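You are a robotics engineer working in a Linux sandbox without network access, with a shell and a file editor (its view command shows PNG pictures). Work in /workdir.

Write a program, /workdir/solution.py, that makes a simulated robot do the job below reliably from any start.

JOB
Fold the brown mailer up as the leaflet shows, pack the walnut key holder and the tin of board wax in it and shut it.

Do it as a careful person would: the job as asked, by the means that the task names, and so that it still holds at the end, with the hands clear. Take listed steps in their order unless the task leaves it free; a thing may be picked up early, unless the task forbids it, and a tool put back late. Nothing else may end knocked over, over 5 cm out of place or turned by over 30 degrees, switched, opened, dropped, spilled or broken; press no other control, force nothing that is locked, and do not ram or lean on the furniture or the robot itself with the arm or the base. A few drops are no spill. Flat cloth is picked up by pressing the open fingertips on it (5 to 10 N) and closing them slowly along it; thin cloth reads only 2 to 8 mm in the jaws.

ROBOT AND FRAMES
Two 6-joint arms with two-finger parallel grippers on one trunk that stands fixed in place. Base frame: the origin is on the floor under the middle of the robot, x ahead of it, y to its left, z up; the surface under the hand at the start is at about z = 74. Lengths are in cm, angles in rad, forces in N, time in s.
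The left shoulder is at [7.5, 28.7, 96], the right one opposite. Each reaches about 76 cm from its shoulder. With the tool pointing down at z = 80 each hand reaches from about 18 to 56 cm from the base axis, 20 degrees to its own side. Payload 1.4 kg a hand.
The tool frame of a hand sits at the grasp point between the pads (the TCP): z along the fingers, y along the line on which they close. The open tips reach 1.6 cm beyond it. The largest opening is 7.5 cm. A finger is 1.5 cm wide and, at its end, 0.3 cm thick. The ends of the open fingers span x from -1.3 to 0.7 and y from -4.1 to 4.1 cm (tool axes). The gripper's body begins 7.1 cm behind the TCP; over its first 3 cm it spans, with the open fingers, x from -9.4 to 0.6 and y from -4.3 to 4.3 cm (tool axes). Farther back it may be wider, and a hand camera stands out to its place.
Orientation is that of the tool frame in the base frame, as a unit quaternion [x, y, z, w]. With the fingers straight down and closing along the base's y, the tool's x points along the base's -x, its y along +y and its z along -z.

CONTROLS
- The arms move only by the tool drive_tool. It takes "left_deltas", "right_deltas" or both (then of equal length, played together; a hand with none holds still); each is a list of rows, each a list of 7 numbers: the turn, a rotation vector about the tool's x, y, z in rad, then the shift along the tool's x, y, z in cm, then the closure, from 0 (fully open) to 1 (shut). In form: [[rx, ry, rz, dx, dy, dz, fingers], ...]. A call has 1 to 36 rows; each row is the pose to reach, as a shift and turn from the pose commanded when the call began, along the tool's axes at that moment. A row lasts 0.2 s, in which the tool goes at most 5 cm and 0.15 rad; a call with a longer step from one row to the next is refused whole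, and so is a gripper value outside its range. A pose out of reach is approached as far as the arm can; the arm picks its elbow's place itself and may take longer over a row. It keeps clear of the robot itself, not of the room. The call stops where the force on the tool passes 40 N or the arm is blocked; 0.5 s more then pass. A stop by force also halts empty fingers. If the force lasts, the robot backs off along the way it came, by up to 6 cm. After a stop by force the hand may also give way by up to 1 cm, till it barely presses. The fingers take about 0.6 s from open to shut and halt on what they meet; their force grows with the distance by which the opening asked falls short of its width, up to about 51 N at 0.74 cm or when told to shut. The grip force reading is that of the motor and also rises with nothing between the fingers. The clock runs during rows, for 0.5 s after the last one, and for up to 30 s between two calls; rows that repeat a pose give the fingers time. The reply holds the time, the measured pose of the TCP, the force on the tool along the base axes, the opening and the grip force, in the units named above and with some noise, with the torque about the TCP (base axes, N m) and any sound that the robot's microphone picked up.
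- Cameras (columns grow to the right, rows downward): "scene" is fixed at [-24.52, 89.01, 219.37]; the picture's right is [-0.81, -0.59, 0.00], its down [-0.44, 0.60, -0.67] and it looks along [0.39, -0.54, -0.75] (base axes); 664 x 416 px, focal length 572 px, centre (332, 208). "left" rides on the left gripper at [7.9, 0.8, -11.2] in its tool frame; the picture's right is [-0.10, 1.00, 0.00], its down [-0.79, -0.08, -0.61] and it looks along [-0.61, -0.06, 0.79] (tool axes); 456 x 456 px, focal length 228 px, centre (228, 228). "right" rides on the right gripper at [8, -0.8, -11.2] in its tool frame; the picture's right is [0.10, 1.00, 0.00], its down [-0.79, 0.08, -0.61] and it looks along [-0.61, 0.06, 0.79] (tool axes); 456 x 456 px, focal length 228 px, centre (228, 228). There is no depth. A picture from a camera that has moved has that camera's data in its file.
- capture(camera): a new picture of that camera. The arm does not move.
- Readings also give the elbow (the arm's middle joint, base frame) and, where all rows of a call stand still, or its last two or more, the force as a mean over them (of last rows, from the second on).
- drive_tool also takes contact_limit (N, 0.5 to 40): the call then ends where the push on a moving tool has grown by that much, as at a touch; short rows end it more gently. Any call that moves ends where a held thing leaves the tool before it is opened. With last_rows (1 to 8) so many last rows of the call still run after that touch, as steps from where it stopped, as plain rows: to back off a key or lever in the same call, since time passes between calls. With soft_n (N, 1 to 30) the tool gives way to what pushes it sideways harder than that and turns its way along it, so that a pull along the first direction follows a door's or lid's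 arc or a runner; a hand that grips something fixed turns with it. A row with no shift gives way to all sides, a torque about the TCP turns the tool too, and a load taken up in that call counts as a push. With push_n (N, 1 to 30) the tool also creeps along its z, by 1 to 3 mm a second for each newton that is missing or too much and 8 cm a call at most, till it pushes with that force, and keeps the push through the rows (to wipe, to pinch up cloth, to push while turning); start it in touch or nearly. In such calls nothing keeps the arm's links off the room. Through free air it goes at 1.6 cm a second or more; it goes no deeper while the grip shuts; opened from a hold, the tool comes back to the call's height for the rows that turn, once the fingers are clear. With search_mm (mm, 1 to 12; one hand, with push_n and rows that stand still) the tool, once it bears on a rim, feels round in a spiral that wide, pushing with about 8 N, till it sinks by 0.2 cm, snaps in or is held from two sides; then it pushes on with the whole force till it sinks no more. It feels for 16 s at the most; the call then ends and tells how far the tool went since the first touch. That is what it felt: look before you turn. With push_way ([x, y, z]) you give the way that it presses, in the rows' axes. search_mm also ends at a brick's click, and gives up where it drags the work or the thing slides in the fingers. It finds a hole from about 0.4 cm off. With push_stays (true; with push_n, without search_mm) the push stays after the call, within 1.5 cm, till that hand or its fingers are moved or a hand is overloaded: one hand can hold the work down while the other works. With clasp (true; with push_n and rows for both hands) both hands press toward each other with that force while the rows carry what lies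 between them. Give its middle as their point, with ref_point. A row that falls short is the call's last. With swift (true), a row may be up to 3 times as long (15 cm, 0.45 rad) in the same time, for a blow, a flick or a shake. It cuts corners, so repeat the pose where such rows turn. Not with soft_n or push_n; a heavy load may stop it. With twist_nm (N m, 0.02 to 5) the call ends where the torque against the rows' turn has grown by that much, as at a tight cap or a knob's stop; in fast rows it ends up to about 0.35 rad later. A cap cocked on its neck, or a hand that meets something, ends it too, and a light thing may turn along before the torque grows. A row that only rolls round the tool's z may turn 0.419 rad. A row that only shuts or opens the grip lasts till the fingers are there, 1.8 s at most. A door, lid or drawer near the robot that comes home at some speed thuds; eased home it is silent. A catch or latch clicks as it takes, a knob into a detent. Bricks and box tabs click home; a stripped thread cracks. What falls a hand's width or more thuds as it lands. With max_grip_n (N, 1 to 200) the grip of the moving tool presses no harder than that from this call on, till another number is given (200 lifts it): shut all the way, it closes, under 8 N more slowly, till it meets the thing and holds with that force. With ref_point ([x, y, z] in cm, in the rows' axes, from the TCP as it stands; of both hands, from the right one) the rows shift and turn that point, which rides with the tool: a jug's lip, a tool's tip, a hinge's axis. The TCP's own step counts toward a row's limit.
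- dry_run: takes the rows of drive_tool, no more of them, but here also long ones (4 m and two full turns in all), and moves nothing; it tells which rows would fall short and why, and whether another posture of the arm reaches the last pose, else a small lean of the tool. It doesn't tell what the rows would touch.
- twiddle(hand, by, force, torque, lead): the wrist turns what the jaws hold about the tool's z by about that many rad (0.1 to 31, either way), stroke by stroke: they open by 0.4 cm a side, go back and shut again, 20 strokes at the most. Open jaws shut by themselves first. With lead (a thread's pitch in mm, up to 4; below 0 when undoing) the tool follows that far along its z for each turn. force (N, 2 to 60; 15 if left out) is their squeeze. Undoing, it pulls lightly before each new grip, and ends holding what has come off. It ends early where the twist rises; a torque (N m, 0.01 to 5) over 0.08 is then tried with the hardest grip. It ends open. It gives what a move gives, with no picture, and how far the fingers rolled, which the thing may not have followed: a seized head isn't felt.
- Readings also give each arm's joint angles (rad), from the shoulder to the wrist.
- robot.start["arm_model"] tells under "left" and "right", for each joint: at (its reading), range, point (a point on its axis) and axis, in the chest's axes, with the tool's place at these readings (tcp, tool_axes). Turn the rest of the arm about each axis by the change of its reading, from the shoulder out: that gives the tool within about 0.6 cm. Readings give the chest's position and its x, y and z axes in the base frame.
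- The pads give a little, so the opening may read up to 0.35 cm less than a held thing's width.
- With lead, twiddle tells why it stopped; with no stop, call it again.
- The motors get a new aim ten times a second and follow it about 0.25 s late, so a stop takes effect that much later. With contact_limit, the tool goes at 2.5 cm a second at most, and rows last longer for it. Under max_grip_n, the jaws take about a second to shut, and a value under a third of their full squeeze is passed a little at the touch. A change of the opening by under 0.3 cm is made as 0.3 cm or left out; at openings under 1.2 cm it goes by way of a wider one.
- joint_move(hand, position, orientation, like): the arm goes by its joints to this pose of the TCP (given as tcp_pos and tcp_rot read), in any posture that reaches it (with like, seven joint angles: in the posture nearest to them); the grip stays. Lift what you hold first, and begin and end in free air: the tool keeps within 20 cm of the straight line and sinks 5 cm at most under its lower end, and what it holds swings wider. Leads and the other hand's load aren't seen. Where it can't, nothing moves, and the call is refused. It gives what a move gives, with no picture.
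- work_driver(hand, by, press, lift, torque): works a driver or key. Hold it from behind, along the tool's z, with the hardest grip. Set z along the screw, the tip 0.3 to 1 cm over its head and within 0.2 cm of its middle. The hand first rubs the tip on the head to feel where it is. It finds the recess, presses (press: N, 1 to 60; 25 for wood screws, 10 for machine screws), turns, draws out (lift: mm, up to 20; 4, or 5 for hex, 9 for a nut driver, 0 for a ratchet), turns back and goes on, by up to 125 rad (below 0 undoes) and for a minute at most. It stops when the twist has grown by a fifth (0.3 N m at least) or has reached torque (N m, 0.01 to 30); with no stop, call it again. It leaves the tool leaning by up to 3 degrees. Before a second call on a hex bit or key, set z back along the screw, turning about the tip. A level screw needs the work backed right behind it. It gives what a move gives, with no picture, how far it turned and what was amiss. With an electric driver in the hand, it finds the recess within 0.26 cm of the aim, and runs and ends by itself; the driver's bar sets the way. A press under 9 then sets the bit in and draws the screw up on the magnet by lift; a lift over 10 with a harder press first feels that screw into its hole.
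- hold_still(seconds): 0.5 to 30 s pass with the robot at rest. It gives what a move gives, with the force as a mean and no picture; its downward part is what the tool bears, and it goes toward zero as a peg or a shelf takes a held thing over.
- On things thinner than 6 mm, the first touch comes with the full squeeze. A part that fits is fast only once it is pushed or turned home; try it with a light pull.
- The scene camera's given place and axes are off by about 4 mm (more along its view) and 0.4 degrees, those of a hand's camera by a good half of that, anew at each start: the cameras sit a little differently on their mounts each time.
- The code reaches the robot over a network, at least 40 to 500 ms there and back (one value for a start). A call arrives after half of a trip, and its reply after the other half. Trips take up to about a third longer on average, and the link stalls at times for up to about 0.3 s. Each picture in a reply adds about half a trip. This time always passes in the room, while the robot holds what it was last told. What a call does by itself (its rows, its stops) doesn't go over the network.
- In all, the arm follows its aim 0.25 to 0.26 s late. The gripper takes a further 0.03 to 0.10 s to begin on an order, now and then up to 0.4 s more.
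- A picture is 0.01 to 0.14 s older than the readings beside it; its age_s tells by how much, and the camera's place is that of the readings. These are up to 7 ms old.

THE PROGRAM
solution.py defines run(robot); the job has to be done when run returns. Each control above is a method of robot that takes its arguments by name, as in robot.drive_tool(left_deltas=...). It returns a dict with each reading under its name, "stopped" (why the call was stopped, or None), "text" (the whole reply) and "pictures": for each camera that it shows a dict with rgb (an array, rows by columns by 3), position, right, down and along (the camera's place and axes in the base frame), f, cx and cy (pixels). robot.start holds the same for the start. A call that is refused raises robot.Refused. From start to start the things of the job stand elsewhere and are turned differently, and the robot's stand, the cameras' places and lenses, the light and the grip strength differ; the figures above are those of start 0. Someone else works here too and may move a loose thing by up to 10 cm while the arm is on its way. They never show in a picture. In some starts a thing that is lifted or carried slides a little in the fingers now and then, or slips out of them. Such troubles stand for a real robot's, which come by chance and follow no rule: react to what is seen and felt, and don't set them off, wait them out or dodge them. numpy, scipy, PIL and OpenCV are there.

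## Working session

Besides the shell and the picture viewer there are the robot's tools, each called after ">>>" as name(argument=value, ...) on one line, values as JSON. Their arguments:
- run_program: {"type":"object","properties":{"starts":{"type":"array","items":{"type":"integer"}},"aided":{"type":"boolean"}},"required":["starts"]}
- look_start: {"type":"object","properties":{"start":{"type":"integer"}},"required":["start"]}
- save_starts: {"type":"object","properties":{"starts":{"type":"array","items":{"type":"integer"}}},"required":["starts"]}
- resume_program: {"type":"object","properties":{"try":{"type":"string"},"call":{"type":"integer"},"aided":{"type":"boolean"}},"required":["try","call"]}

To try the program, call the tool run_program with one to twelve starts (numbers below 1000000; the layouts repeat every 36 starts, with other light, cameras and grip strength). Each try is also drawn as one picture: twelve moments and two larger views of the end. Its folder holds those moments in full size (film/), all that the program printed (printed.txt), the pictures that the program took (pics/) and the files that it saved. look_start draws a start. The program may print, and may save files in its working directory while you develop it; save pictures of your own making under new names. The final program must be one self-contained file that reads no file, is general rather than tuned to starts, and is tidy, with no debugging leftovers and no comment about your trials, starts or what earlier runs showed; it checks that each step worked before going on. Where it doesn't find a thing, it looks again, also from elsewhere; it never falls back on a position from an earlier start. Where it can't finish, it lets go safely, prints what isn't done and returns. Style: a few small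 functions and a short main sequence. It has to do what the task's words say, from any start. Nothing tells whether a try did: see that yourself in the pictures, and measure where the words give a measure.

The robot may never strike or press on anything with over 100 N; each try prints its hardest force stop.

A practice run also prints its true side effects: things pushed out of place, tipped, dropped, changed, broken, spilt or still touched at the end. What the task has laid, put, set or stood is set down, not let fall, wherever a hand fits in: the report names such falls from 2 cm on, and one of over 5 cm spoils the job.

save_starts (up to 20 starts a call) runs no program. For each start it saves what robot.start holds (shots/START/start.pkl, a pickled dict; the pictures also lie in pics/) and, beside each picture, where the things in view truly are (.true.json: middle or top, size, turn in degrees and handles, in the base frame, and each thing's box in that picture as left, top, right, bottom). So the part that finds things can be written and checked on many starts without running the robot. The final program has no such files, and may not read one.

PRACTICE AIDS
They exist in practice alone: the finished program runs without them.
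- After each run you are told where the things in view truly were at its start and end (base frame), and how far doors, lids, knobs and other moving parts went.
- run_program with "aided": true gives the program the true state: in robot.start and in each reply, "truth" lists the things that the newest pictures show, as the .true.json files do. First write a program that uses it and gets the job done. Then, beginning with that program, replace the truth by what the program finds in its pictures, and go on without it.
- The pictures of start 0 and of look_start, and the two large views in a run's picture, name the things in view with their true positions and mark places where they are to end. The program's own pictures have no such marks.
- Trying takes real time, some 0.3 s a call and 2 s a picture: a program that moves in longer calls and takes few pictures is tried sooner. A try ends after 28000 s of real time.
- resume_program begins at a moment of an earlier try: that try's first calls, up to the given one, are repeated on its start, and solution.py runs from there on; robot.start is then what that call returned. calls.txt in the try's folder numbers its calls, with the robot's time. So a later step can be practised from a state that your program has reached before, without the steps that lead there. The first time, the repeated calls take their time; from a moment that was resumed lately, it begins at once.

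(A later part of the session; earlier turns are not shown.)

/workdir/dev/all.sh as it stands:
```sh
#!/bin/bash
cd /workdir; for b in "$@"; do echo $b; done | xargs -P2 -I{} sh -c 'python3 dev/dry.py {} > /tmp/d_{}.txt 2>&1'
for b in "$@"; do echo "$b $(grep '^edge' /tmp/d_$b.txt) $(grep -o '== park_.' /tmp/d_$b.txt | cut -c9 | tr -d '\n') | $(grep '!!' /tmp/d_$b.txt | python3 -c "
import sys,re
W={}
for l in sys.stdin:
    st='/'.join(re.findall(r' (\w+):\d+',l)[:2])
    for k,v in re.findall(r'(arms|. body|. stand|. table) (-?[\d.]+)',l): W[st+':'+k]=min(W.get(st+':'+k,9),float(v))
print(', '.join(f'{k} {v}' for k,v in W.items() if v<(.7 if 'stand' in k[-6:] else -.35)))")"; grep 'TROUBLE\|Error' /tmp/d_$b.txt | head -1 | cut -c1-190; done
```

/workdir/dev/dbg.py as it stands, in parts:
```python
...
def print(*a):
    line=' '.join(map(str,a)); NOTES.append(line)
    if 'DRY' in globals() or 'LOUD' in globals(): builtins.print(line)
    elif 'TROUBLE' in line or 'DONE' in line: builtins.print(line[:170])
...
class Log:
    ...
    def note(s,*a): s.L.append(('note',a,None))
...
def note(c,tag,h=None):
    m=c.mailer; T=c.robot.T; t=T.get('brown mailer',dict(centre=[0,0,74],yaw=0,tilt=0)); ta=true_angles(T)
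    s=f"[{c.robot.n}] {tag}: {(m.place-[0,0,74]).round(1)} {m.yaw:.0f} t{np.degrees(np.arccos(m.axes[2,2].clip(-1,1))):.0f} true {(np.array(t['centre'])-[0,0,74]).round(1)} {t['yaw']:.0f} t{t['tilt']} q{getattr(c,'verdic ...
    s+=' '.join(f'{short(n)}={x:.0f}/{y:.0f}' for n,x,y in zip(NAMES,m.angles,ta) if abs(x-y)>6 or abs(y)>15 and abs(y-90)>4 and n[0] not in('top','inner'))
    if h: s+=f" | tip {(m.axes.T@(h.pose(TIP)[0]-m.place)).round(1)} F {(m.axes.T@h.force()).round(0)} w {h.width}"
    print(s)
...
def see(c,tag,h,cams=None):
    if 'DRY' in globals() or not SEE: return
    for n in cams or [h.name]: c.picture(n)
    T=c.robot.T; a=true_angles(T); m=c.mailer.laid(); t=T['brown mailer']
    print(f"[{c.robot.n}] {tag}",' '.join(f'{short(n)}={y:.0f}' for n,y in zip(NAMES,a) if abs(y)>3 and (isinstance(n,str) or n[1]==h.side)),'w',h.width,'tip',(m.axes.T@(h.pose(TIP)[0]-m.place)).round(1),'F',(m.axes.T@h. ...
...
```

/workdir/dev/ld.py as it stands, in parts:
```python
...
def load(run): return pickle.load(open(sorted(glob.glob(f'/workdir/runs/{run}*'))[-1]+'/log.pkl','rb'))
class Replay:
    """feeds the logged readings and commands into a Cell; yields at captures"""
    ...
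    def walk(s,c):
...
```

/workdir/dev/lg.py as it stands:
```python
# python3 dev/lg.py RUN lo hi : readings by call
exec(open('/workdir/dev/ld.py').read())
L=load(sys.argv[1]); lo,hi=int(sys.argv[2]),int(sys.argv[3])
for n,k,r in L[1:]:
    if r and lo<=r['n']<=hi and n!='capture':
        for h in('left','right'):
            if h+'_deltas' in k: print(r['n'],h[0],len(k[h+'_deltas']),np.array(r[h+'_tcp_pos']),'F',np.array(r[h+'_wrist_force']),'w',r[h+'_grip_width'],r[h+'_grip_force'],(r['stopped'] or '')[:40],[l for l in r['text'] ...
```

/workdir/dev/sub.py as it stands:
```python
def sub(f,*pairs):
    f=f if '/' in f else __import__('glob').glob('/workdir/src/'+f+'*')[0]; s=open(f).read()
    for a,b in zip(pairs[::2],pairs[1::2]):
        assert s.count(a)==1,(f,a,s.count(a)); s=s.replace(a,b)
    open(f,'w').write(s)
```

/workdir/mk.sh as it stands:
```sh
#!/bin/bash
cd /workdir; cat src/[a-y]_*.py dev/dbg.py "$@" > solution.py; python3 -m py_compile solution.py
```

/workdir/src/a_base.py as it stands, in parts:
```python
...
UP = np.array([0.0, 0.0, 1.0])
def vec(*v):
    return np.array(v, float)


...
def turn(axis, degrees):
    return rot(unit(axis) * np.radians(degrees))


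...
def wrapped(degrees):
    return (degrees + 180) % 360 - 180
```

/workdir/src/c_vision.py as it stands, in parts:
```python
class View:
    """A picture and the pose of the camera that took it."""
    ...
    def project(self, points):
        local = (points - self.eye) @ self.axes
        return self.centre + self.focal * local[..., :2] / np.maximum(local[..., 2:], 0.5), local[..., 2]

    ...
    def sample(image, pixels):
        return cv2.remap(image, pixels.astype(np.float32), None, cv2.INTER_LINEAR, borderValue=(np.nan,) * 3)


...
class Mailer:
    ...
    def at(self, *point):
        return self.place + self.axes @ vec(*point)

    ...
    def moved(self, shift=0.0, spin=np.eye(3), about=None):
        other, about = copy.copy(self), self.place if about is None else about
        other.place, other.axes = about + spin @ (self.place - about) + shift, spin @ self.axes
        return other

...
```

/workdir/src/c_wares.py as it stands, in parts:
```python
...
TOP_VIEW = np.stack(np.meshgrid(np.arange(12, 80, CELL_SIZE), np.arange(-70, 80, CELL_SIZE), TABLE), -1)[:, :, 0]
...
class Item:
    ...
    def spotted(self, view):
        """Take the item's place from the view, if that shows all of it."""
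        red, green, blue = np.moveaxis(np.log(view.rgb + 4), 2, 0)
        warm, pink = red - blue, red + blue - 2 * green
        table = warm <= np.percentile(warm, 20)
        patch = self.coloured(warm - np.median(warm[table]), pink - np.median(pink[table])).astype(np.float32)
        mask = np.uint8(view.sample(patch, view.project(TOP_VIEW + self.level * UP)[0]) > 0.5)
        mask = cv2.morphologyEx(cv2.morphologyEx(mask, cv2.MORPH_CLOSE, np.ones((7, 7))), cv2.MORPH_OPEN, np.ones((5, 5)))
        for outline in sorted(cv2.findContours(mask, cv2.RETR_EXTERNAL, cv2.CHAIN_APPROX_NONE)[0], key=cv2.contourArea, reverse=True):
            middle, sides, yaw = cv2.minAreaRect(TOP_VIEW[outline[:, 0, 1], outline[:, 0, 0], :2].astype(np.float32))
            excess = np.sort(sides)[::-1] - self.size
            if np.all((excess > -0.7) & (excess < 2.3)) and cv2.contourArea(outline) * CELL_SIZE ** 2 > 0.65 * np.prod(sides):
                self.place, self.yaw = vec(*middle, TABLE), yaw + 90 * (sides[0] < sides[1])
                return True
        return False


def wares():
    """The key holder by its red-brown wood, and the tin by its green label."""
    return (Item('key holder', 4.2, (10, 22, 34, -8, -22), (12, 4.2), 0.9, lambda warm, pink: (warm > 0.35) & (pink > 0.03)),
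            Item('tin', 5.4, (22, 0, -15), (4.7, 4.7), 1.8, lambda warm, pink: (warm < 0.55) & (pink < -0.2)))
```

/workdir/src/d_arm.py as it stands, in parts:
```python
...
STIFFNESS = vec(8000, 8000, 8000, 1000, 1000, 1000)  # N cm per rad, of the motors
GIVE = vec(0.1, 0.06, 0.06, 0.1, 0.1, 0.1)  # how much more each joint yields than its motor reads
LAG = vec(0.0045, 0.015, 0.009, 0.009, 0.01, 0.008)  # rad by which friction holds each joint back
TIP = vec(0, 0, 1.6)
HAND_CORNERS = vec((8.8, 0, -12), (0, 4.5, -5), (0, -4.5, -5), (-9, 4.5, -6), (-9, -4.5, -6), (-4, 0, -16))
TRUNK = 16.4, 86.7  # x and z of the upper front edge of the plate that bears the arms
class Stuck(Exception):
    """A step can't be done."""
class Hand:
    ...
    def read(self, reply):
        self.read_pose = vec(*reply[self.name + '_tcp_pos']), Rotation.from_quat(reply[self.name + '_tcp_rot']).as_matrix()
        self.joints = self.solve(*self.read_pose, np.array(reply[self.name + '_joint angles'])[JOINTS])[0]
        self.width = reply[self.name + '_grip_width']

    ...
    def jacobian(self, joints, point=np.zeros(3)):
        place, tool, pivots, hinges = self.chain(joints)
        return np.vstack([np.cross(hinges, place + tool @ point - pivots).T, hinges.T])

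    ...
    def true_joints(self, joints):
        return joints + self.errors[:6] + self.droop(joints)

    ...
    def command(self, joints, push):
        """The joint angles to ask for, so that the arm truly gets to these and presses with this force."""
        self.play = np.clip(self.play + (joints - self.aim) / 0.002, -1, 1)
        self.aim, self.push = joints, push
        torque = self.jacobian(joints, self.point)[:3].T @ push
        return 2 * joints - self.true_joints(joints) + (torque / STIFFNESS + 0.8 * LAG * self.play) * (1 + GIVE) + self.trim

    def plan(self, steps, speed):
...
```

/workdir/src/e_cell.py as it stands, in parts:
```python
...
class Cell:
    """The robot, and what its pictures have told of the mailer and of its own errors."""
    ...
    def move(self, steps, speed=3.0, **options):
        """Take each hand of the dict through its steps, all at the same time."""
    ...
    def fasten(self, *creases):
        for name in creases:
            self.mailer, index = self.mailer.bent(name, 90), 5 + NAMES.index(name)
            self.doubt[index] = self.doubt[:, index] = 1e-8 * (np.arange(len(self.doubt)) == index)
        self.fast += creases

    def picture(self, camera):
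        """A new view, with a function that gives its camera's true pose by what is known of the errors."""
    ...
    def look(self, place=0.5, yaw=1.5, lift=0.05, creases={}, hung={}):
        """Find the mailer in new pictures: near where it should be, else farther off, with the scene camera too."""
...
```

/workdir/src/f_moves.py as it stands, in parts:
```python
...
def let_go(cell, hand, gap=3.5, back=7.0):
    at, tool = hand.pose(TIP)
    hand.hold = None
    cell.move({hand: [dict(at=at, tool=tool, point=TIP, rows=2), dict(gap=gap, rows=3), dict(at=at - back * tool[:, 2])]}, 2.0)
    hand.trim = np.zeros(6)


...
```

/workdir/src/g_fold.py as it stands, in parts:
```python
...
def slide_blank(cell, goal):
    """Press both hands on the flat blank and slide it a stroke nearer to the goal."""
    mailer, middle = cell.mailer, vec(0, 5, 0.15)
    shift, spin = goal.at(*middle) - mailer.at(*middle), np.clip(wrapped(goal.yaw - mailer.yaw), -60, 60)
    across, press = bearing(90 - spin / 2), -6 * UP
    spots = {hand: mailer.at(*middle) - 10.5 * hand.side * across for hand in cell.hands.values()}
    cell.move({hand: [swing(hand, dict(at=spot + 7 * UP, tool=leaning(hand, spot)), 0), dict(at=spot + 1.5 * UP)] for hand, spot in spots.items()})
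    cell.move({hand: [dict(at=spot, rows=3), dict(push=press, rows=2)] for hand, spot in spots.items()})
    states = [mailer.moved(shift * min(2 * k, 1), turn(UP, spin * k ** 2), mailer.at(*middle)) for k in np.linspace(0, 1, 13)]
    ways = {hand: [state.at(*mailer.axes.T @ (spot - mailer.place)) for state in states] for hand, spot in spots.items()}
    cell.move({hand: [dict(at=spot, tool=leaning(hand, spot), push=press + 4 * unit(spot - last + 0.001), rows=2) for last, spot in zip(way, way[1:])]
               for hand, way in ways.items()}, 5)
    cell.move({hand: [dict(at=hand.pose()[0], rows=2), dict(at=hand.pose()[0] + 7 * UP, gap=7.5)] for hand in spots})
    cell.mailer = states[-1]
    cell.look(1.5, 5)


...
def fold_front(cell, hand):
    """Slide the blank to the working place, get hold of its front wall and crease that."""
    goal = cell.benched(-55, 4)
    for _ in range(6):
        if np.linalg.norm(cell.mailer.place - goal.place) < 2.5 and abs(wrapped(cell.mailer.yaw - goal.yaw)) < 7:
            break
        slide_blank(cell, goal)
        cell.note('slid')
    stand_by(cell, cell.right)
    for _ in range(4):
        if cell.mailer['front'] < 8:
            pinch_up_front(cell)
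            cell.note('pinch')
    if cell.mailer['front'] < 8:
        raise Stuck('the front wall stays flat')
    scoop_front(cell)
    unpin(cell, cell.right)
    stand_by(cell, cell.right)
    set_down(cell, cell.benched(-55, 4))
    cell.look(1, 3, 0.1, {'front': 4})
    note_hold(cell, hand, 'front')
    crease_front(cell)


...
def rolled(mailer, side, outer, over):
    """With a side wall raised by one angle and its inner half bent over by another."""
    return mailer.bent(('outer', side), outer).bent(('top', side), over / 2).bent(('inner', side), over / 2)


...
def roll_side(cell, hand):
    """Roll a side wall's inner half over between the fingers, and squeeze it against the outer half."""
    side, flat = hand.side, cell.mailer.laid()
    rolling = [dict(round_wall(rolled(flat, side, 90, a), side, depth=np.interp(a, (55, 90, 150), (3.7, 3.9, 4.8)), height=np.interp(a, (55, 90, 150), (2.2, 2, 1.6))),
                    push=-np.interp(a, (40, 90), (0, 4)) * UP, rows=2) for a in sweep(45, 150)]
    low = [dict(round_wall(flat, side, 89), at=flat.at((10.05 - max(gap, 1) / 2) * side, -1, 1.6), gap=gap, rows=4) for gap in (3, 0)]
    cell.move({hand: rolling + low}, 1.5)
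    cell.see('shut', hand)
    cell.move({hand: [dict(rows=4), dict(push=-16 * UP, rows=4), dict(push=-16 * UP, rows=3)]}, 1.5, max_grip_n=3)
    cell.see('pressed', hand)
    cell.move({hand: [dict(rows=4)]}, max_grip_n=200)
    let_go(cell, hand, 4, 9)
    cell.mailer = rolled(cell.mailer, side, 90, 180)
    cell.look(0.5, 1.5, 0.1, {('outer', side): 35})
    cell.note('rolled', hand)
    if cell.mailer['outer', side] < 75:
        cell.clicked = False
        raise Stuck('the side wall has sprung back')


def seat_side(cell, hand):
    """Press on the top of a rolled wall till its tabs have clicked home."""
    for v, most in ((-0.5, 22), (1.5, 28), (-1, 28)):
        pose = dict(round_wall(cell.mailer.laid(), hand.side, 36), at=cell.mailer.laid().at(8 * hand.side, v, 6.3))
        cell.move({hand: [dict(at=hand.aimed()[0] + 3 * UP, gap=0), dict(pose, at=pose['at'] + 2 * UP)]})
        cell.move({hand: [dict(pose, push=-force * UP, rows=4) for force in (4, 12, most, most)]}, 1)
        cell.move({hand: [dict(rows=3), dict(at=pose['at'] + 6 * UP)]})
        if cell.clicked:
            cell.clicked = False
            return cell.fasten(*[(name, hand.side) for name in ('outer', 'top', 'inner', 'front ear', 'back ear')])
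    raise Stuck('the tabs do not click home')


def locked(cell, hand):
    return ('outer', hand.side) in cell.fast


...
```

View /workdir/view/b.png

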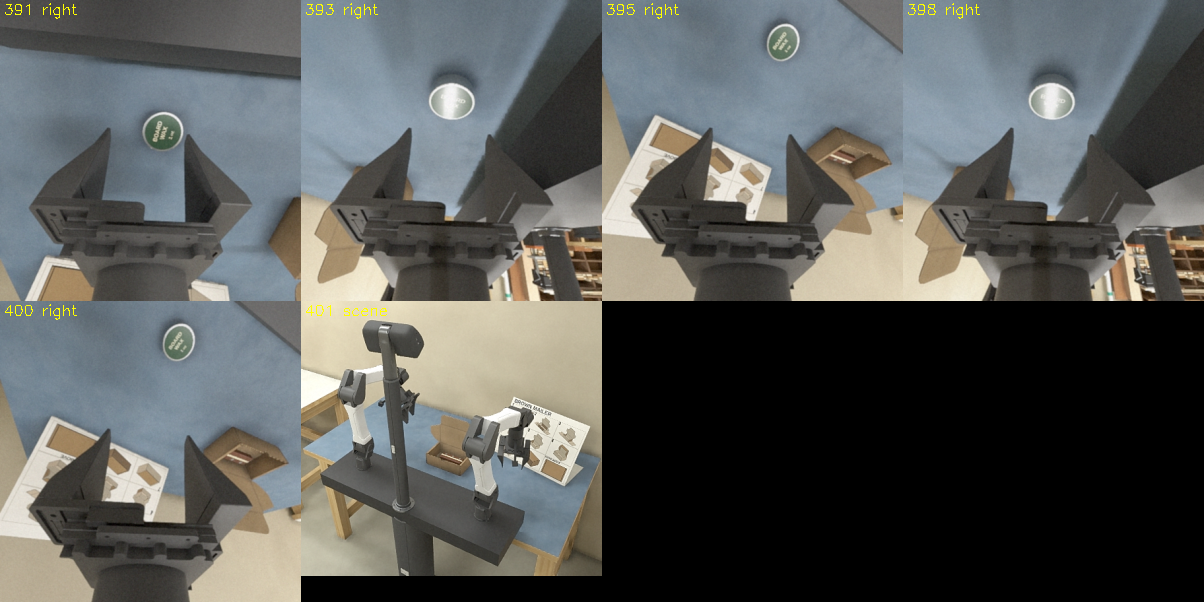

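View /workdir/view/a.png

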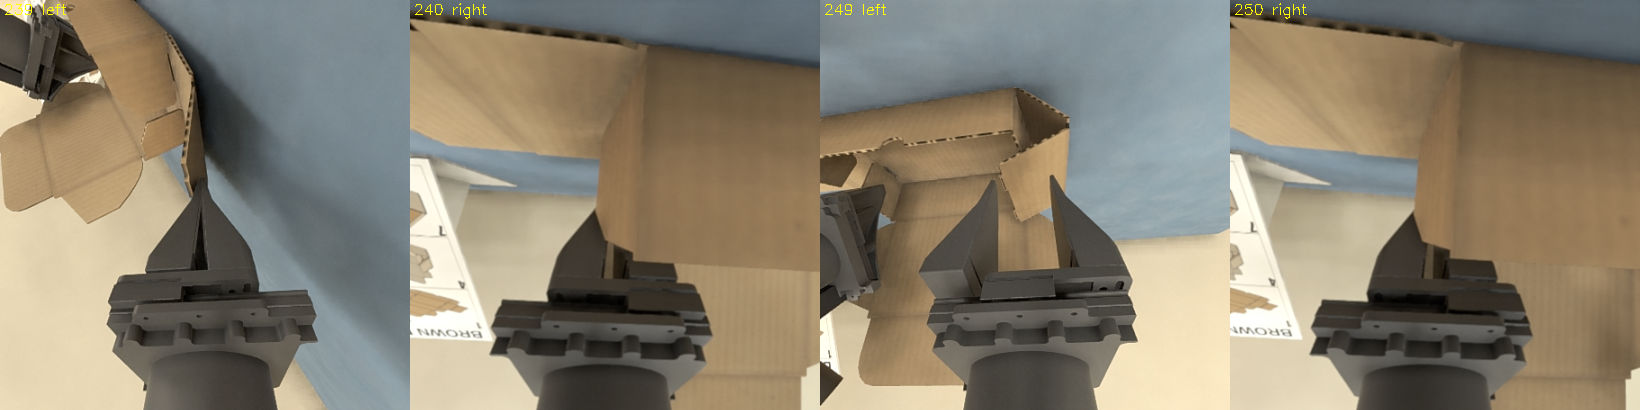

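```bash
cd /workdir; cat dev/lock.py | head -30; python3 - <<'E'
exec(open('/workdir/dev/ld.py').read())
for d in sorted(glob.glob('runs/0[5-7]*')):
    try: L=pickle.load(open(d+'/log.pkl','rb'))
    except Exception: continue
    D=[(k,r) for n,k,r in L[1:] if n=='drive_tool']
    for i,(k,r) in enumerate(D):
        if k.get('max_grip_n')==3 and i+1<len(D):
            h='left' if 'left_deltas' in k else 'right'
            nxt=[(rr['n']-r['n']) for kk,rr in D[max(i-2,0):i+9] if 'click' in str(rr.get('heard'))]
            print(d[5:],r['n'],h[0],' | '.join(f"z{rr[h+'_tcp_pos'][2]:.2f} F{rr[h+'_wrist_force'][2]:.0f} w{rr[h+'_grip_width']:.2f}" for kk,rr in D[i-1:i+2]),'click',nxt,[rr.get('heard') for kk,rr in D[max(i-2,0):i+9] if rr.get('heard')])
E
```

```text
# support of side-wall states in logged fits where the model says locked
exec(open('/workdir/dev/ld.py').read()); import os
for d in sys.argv[1:]:
    d=sorted(glob.glob(f'/workdir/runs/{d}*'))[-1]
    P={r['n']:r for n,k,r in pickle.load(open(d+'/log.pkl','rb'))[1:] if n=='capture'}; done={1:0,-1:0}; last=None
    for f in pickle.load(open(d+'/fits.pkl','rb')):
        m=thaw(Mailer,f['after']); ta=true_angles(f['T'])
        for s in(1,-1):
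            if m['inner',s]+m['top',s]>150 and done[s]<3 and last!=(f['n'],s):
                done[s]+=1; last=(f['n'],s); V=[]
                for n,cam,eye,ax in f['views']: v=View(P[n]['pictures'][cam]); v.eye,v.axes=eye,ax; V.append(v)
                sup=lambda g:sum(map(g.support,V)); base=sup(m)
                R=sorted([(round(sup(rolled(m,s,o,i))-base),o,i) for o in range(0,91,5) for i in range(0,181,15)],reverse=True)
                R2=[r for r in R if r[1]<75 or r[2]<150]
                print(d[-11:],f['n'],s,len(V),'true',[round(ta[NAMES.index((p,s))]) for p in('outer','top','inner')],'best',R[0],'unlocked',R2[:2])
057_start9 212 l z77.40 F11 w0.95 | z76.86 F8 w0.99 | z77.09 F0 w0.88 click [] []
059_start9 203 l z77.41 F1 w0.85 | z77.41 F-1 w0.92 | z76.81 F12 w0.95 click [] []
060_start9 254 r z77.13 F-2 w0.88 | z76.23 F9 w0.99 | z76.63 F-3 w0.88 click [0] ['click, click']
069_start4 229 l z77.78 F-0 w0.23 | z76.49 F6 w0.38 | z76.69 F-1 w0.25 click [] []
069_start4 268 r z77.42 F-0 w0.86 | z76.73 F8 w0.97 | z77.05 F1 w0.87 click [] []
071_start4 234 l z77.20 F-1 w0.22 | z75.85 F8 w0.32 | z76.21 F-2 w0.23 click [] []
072_start4 237 l z77.74 F-2 w0.87 | z76.97 F7 w0.98 | z77.13 F-2 w0.87 click [0] ['click, click']
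072_start4 276 r z77.51 F1 w0.85 | z76.08 F6 w0.95 | z76.38 F-5 w0.86 click [0] ['click, click']
076_start21 295 l z77.47 F0 w0.86 | z76.95 F8 w0.99 | z77.17 F-3 w0.90 click [0] ['click, click']
076_start21 332 r z77.66 F-1 w0.86 | z76.43 F7 w0.96 | z76.68 F-4 w0.86 click [0] ['click, click']
076_start21 361 r z77.54 F0 w0.86 | z76.77 F8 w0.93 | z77.00 F-0 w0.86 click [] []
076_start21 391 r z77.44 F-1 w0.86 | z76.46 F7 w0.96 | z76.78 F-4 w0.86 click [] []
076_start21 421 r z77.51 F1 w0.86 | z76.76 F9 w0.93 | z77.04 F0 w0.86 click [] []
076_start33 225 l z77.51 F1 w0.86 | z76.30 F5 w0.98 | z76.45 F-4 w0.87 click [0] ['click, click']
076_start33 262 r z77.69 F-0 w0.85 | z76.31 F6 w0.97 | z76.44 F-4 w0.86 click [0] ['click, click']
076_start33 292 r z77.35 F0 w0.86 | z76.24 F8 w0.93 | z76.64 F-3 w0.85 click [] []
076_start33 322 r z77.17 F-1 w0.85 | z76.28 F8 w0.93 | z76.55 F-0 w0.85 click [] []
076_start33 352 r z77.17 F-0 w0.85 | z76.44 F8 w0.93 | z76.64 F-0 w0.85 click [] []
076_start5 246 l z77.06 F0 w0.86 | z76.82 F9 w0.99 | z77.02 F-2 w0.89 click [] []
076_start5 302 l z80.10 F19 w5.41 | z78.44 F14 w5.78 | z78.73 F6 w5.68 click [] []
076_start5 340 l z79.85 F24 w4.36 | z78.73 F27 w3.93 | z79.14 F15 w3.10 click [] []
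```

```bash
cd /workdir; head -22 runs/076_start21/notes.txt | cut -c1-290; python3 dev/lg.py 076_start21 76 92 | cut -c1-90
```

```text
[4] found: [45.2  4.4  0.2] 101 t0 true [45.2  4.4  0.1] 102 t0 q[799   2] 
[16] == survey: [45.1  4.4  0.2] 101 t0 true [45.2  4.4  0.1] 102 t0 q[404   5] 
edge 23.6 bench [40.  8.]
   at key holder [40.9 31.6] 2 [([40.9, 31.3, 74.9], -176.0)]
   at tin [ 47.6 -32.2] 90 [([48.1, -31.6, 74.9], -64.0)]
   seen key holder [41.2 31.2] 4 [([40.9, 31.3, 74.9], -176.0)]
[32] == park_l: [45.2  4.2  0.1] 101 t0 true [45.2  4.4  0.2] 102 t0 q[467   7] 
[39] slid: [49.7  8.4  0.1] 68 t0 true [49.8  8.4  0.2] 68 t0 q[619  77] 
[46] slid: [48.7  7.5  0.2] 38 t0 true [48.8  7.5  0.1] 38 t0 q[657  50] 
[53] slid: [47.5  6.7  0.1] 17 t0 true [47.5  6.8  0.2] 17 t0 q[676  27] 
[60] slid: [45.8  6.4  0.1] -1 t0 true [45.9  6.4  0.2] -1 t0 q[679  19] 
[67] slid: [44.4  6.6  0.1] -19 t0 true [44.5  6.6  0.2] -19 t0 q[680   6] 
[74] slid: [44.1  6.7  0.1] -32 t0 true [44.1  6.8  0.2] -32 t0 q[684  28] 
[88] pinch: [44.2  6.6  0.1] -32 t0 true [44.1  6.8  0.2] -32 t0 q[354   4] 
[89] TROUBLE left hand out of reach, approached as far as the arm can: row 8 (row 8: the arm would meet the other arm; short by 0.5 cm and 0.157 rad) ['fold_front:1110', 'scoop_front:1061', 'move:654']
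[94] == fold_front_l: [44.2  6.6  0.1] -32 t0 true [44.1  6.8  0.2] -32 t0 q[565   2] 
[100] slid: [44.3  7.5  0.2] -43 t0 true [44.3  7.6  0.2] -43 t0 q[429  19] 
[106] slid: [44.2  7.4  0.2] -48 t0 true [44.2  7.4  0.2] -48 t0 q[433  16] 
[112] slid: [44.   7.6  0.2] -52 t0 true [44.   7.6  0.2] -52 t0 q[438  24] 
[122] under: [43.9  7.9  0.2] -52 t0 true [44.   7.6  0.1] -52 t0 q[313  46]  | tip [ -3.  -10.1   1.2] F [ 2.  2. -4.] w 3.97
[125] raised: [43.9  7.5  0.3] -53 t0 true [44.6  8.1  0.1] -56 t0 q[336 109] front=62/56 | tip [-3.9 -5.4  4.1] F [ 3.  7. -5.] w 3.97
[138] bent: [45.   8.2  0.1] -56 t0 true [45.   8.3  0.2] -56 t0 q[327  50] front=138/142 Rfe=1/-10 Lfe=1/-10 | tip [-3.5 -2.6  2.7] F [ 1.  2. -4.] w 0.26
76 l 11 [35.73  0.98 78.99] F [-0.6 -0.3 -0.3] w 7.01 0.1  []
79 l 5 [35.72  0.86 76.67] F [-0.3 -0.1  0.9] w 7.01 0.0  []
80 l 3 [35.64  0.8  76.34] F [-1.   0.6  0.3] w 7.01 0.1  []
81 l 3 [35.64  0.75 76.16] F [ 0.2 -1.  -0.1] w 7.01 0.0  []
82 l 8 [35.55  0.56 75.63] F [-0.4 -1.1 27. ] w 7.01 0.1  []
83 l 4 [35.86  0.88 75.63] F [-0.3 -0.5 25.5] w 6.34 16.1  []
84 l 8 [35.95  1.07 76.02] F [ 0.2 -1.9 23.7] w 6.34 14.5  []
85 l 14 [36.6   2.07 76.99] F [-1.5 -1.3 24.4] w 5.92 10.3  []
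86 l 8 [34.89 -0.71 82.44] F [-0.6  0.  -0.9] w 7.49 0.1  []
89 l 16 [32.64 -1.14 78.82] F [ 1.8 -1.3 -1.4] w 4.0 0.2  []
90 l 12 [32.74 -0.09 85.25] F [-0.3  0.2 -1.2] w 4.0 0.0  []
91 l 15 [40.96 27.69 95.69] F [2.8 0.4 1. ] w 7.49 0.2  []
91 r 15 [ 38.21 -12.31  98.62] F [-0.1  0.4 -0.6] w 7.49 0.1  []
```

```bash
cd /workdir; cat > dev/sl.py <<'E'
exec(open('/workdir/dev/ld.py').read())
for run in sys.argv[1:]:
    L=[(n,k,r) for n,k,r in load(run)[1:]]; T=[]
    tip=lambda r,h:np.array(r[h+'_tcp_pos'])+Rotation.from_quat(r[h+'_tcp_rot']).as_matrix()@TIP
    yaw=lambda r:np.degrees(np.arctan2(*(tip(r,'left')-tip(r,'right'))[1::-1]))
    tm=None
    for i,(n,k,r) in enumerate(L):
        for t in (r.get('truth',[]) if n=='capture' else []):
            if t['name']=='brown mailer': tm=t
        if n=='drive_tool' and r['n']<130 and len(k)==2 and 'left_deltas' in k and 25<len(k['left_deltas'])<36 and r['left_tcp_pos'][2]<77:
            p=L[i-1][2]; nx=[t for t in L[i+2][2].get('truth',[])+L[i+3][2].get('truth',[]) if t['name']=='brown mailer'][0]
            S=turn(UP,nx['yaw']-tm['yaw']); slip=[(tip(r,h)-(S@(tip(p,h)-tm['centre'])+nx['centre']))[:2].round(1) for h in('left','right')]
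            print(run,r['n'],'hands turned %.0f blank %.0f'%(wrapped(yaw(r)-yaw(p)),wrapped(nx['yaw']-tm['yaw'])),'slip',*slip,'F',r['left_wrist_force'],r['right_wrist_force'])
E
python3 dev/sl.py 076_start21 076_start5 076_start33 076_start6
```

```text
076_start21 35 hands turned -66 blank -34 slip [ 9. -1.] [-2.   2.5] F [-3.5, 1.8, 3.9] [4.2, 0.2, 5.1]
076_start21 42 hands turned -66 blank -30 slip [ 8.8 -2.2] [-3.3  1.1] F [-4.1, 1.9, 2.1] [4.3, -0.4, 5.4]
076_start21 49 hands turned -65 blank -21 slip [10.1 -2.5] [-5.   0.6] F [-3.2, 1.8, 3.8] [4.2, -0.3, 6.6]
076_start21 56 hands turned -66 blank -18 slip [10.7 -2.3] [-5.6  0.8] F [-2.2, 0.6, 3.9] [4.4, -0.4, 5.2]
076_start21 63 hands turned -60 blank -18 slip [ 9.8 -1.9] [-4.7  0.6] F [-2.7, 0.9, 3.5] [4.8, 0.4, 5.4]
076_start21 70 hands turned -40 blank -13 slip [ 6.6 -1.1] [-2.8  0.2] F [-2.8, 0.4, 3.8] [5.3, 0.3, 6.5]
076_start21 97 hands turned -27 blank -11 slip [ 4.  -0.4] [-1.9 -0.1] F [-2.9, 0.1, 2.2] [5.0, -0.7, 5.7]
076_start21 103 hands turned -14 blank -5 slip [2.4 0.1] [-1.   0.2] F [-4.1, 0.4, 2.7] [4.0, 0.3, 7.0]
076_start21 109 hands turned -11 blank -4 slip [1.8 0.4] [-0.7  0.2] F [-4.4, 0.7, 4.2] [4.5, 0.3, 5.1]
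076_start5 48 hands turned 36 blank 26 slip [-0.7 -1.1] [ 3.1 -1.2] F [3.7, 0.9, 5.9] [-4.4, -2.5, 3.5]
076_start33 19 hands turned 55 blank 40 slip [-0.8  0.2] [4.6 1.3] F [3.9, 2.7, 6.6] [-3.5, -1.3, 3.8]
076_start33 25 hands turned 16 blank 9 slip [0.2 0.5] [ 2.8 -0.2] F [4.7, 1.5, 6.7] [-1.6, -0.4, 3.1]
076_start6 37 hands turned -5 blank 0 slip [ 3.4 -2.2] [ 1.6 -1.5] F [-4.8, 0.6, 4.4] [4.0, -2.2, 6.7]
```

```bash
cd /workdir; python3 - <<'E'
exec(open('dev/sub.py').read())
sub('d_','''        torque = self.jacobian(joints, self.point)[:3].T @ push
        return 2 * joints - self.true_joints(joints) + (torque / STIFFNESS + 0.8 * LAG * self.play) * (1 + GIVE) + self.trim
''','''        beyond = self.jacobian(joints, self.point)[:3].T @ push / STIFFNESS
        beyond *= MOST_BEYOND / max(MOST_BEYOND, np.linalg.norm(self.jacobian(joints)[:3] @ beyond))
        return 2 * joints - self.true_joints(joints) + (beyond + 0.8 * LAG * self.play) * (1 + GIVE) + self.trim
''',"TIP = vec(0, 0, 1.6)\n","MOST_BEYOND = 11.5  # cm that a command may lie beyond the tool, before the robot takes the arm for blocked\nTIP = vec(0, 0, 1.6)\n")
sub('g_','''    shift, spin = goal.at(*middle) - mailer.at(*middle), np.clip(wrapped(goal.yaw - mailer.yaw), -60, 60)
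''','''    shift, spin = 1.15 * (goal.at(*middle) - mailer.at(*middle)), np.clip(1.5 * wrapped(goal.yaw - mailer.yaw), -60, 60)  # the fingertips slip
''','''    cell.mailer = states[-1]
    cell.look(1.5, 5)
''','''    cell.mailer = mailer.moved(0.8 * shift, turn(UP, 0.6 * spin), mailer.at(*middle))
    cell.look(2, 8)
''','''    for _ in range(6):
        if np.linalg.norm(cell.mailer.place - goal.place) < 2.5 and abs(wrapped(cell.mailer.yaw - goal.yaw)) < 7:
            break
        slide_blank(cell, goal)
        cell.note('slid')
''','''    for _ in range(16):
        if np.linalg.norm(cell.mailer.place - goal.place) < 2.5 and abs(wrapped(cell.mailer.yaw - goal.yaw)) < 7:
            break
        slide_blank(cell, goal)
        cell.note('slid')
    else:
        raise Stuck('the blank does not slide')
''','''    cell.move({hand: rolling + low}, 1.5)
    cell.see('shut', hand)
    cell.move({hand: [dict(rows=4), dict(push=-16 * UP, rows=4), dict(push=-16 * UP, rows=3)]}, 1.5, max_grip_n=3)
    cell.see('pressed', hand)
    cell.move({hand: [dict(rows=4)]}, max_grip_n=200)
    let_go(cell, hand, 4, 9)
    cell.mailer = rolled(cell.mailer, side, 90, 180)
    cell.look(0.5, 1.5, 0.1, {('outer', side): 35})
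    cell.note('rolled', hand)
    if cell.mailer['outer', side] < 75:
        cell.clicked = False
        raise Stuck('the side wall has sprung back')
''','''    cell.move({hand: rolling + low}, 1.5)
    cell.see('shut', hand)
    cell.clicked = False
    for grip, force in ((3, 19), (3, 26), (7, 30)):
        if not cell.clicked:
            cell.move({hand: [dict(rows=4), dict(push=-force * UP, rows=5), dict(push=-force * UP, rows=3)]}, 1.5, max_grip_n=grip)
            cell.see('pressed', hand)
            cell.move({hand: [dict(rows=4)]}, max_grip_n=200)
    cell.mailer = rolled(cell.mailer, side, 90, 180)
    note_lock(cell, hand)
    let_go(cell, hand, 4, 9)
    cell.look(0.5, 1.5, 0.1, {('outer', side): 35})
    cell.note('rolled', hand)
    if cell.mailer['outer', side] < 75:
        raise Stuck('the side wall has sprung back')
''','''        if cell.clicked:
            cell.clicked = False
            return cell.fasten(*[(name, hand.side) for name in ('outer', 'top', 'inner', 'front ear', 'back ear')])
    raise Stuck('the tabs do not click home')
''','''        note_lock(cell, hand)
        if locked(cell, hand):
            return
    raise Stuck('the tabs do not click home')


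def note_lock(cell, hand):
    if cell.clicked:
        cell.fasten(*[(name, hand.side) for name in ('outer', 'top', 'inner', 'front ear', 'back ear')])
''')
E
ls dev; cat dev/items.py 2>/dev/null | head -30
```

```text
all.sh
an1.py
an2.py
an3.py
bench.py
cfit.pkl
cfit.py
cfit2.py
cg.py
coll.npy
coll.py
d.sh
dbg.py
dry.py
env.py
envp.py
envs.py
envs2.py
ft.py
fv.py
geo.py
gr.py
grid.sh
griprect.py
hull.py
it1.py
it2.py
it3.py
kin.py
ld.py
leaf.py
lg.py
lib0.py
lib1.py
lock.py
m_013.pkl
m_025_start27.pkl
m_025_start4.pkl
mont.py
mp.py
opt.py
pr.sh
pv.py
rect.py
rep.py
rmap.py
rp.py
rs.py
s1.py
s2.py
s3.py
s4.py
s5.py
s6.py
s7.py
s8.py
s9.py
sl.py
stands.py
sub.py
summ.py
t1.pkl
t1.py
t10.py
t2.py
t3.py
t4.py
t5.py
t6.py
t7.py
t8.py
t9.py
top.py
top2.py
tr.py
trk.py
```

```bash
cd /workdir; python3 - <<'E'
exec(open('dev/sub.py').read())
sub('g_','''    cell.move({hand: rolling + low}, 1.5)
    cell.see('shut', hand)
    cell.clicked = False
''','''    cell.clicked = False
    cell.move({hand: rolling + low}, 1.5)
    cell.see('shut', hand)
''')
exec(open('/workdir/dev/ld.py').read())
P={r['n']:r for n,k,r in load('076_start33')[1:] if n=='capture'}
for n,y,x0,x1 in((393,153,180,275),(391,200,205,290)):
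    v=View(P[n]['pictures']['right']); red,green,blue=np.moveaxis(np.log(v.rgb+4),2,0); warm,pink=red-blue,red+blue-2*green; t=warm<=np.percentile(warm,20)
    for a in(warm,pink,green): print(n,' '.join('%4.0f'%(100*z) for z in (a-np.median(a[t]))[y-(8 if n==393 else 0),x0:x1:4]))
E
```

```text
393    1    1    2    5   25   27   26   26   28   26   25   24   25   25   26   25   25   26   25   26   24    4    0   -0
393    1   -1    4    4    2   -7   -6   -6   -0    2    4    6    5    2    1   -2   -4   -5  -11   -3    0    4    1    1
393   -1   -2   -7   -9   50   16   19   29   47   58   63   63   64   62   53   38   29   22   12   32   48  -20  -20  -13
391    1   -0    4   27   21   20   16   28   47   45   42   44   27   22   36   25   23   25   21    3    4    3
391    2    3   -0    0  -49  -60  -57  -53  -12  -29  -13  -10  -50  -54  -13  -41  -48  -19    5    3    2    3
391  -24  -31  -37   22  -50  -47  -50  -55   25  -18   21   36  -37  -46   35  -26  -30   -3   33  -14   -8   -3
```

```bash
cd /workdir; python3 - <<'E'
exec(open('dev/sub.py').read())
sub('c_w','''        """Take the item's place from the view, if that shows all of it."""
        red, green, blue = np.moveaxis(np.log(view.rgb + 4), 2, 0)
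        warm, pink = red - blue, red + blue - 2 * green
        table = warm <= np.percentile(warm, 20)
        patch = self.coloured(warm - np.median(warm[table]), pink - np.median(pink[table])).astype(np.float32)
        mask = np.uint8(view.sample(patch, view.project(TOP_VIEW + self.level * UP)[0]) > 0.5)
        mask = cv2.morphologyEx(cv2.morphologyEx(mask, cv2.MORPH_CLOSE''','''        """Take the item's place from the view, if that shows all of it. Where it was last seen, glare may hide its colour."""
        red, green, blue = np.moveaxis(np.log(view.rgb + 4), 2, 0)
        table, pixels = red - blue <= np.percentile(red - blue, 20), view.project(TOP_VIEW + self.level * UP)[0]
        warm, pink, light = (view.sample(part - np.median(part[table]), pixels) for part in (red - blue, red + blue - 2 * green, green))
        own, glare = self.coloured(warm, pink), (np.abs(warm - 0.3) < 0.16) & (light > 0)
        return self.outlined(own) or self.place is not None and self.outlined(own | glare & (np.linalg.norm(TOP_VIEW - self.place, axis=2) < self.size[0] / 2 + 3))

    def outlined(self, mask):
        mask = cv2.morphologyEx(cv2.morphologyEx(np.uint8(mask), cv2.MORPH_CLOSE''')
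E
cat > dev/items.py <<'E'
# item detection in logged hand pictures, with the item's place known: items.py RUN...
exec(open('/workdir/dev/ld.py').read())
for run in sys.argv[1:]:
    R=Replay(load(run)); c=Cell(R); c.note=None; res={}
    for i,cam in R.walk(c):
        for it in wares():
            t=[t for t in R.cur.get('truth',[]) if it.name in t['name']]
            if cam=='scene' or not t or t[0]['centre'][2]>75.1: continue
            v=c.picture(cam); true=vec(*t[0]['centre'][:2],74); px,d=v.project(true)
            if d>32 or np.abs(px-(228,170)).max()>150: continue
            a=it.spotted(v); pa=it.place; it.place=true+(.5,.5,0); b=it.spotted(v)
            res.setdefault(it.name,[]).append(f"{R.cur['n']}:"+('%.1f'%np.linalg.norm(it.place-true) if b else '-')+('' if a else '*'))
    print(run,res)
E
OMP_NUM_THREADS=1 python3 dev/items.py 076_start33 076_start6 076_start21 | tr -d "'," | cut -c1-900
```

```text
Traceback (most recent call last):
  File "/workdir/dev/items.py", line 9, in <module>
    v=c.picture(cam); true=vec(*t[0]['centre'][:2],74); px,d=v.project(true)
  File "<string>", line 74, in _logpic
AttributeError: 'Replay' object has no attribute 'n'
```

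```bash
cd /workdir; sed -i 's/R=Replay(load(run));/R=Replay(load(run)); R.n=0;/' dev/items.py; OMP_NUM_THREADS=1 python3 dev/items.py 076_start33 076_start6 076_start21 076_start5| tr -d "'," | cut -c1-700
```

```text
076_start33 {tin: [3:1.0 391:4.0 393:3.8* 395:5.5 398:3.7* 400:5.6 411:3.8* 428:3.8* 430:5.6 442:3.6* 444:5.5 446:3.7* 448:5.5 451:3.8* 453:5.5 459:3.8* 461:5.5 473:3.6* 487:3.8* 489:5.5 491:3.7* 493:5.5 498:3.8* 500:5.5 503:3.8* 505:5.5 508:3.7* 521:3.8*] key holder: [12:-* 369:1.9]}
076_start6 {tin: [7:0.9 10:0.8 13:0.7 16:1.0 18:0.9 21:0.8]}
076_start21 {key holder: [6:0.2 12:-* 15:-* 19:0.3]}
076_start5 {key holder: [19:1.1] tin: [33:0.9]}
```

```bash
cd /workdir; ./mk.sh exp/g1.py; dev/all.sh 6 21
```

```text
6 edge 17 bench [40. 18.] r | 
21 edge 27 bench [40.  8.] l | 
```

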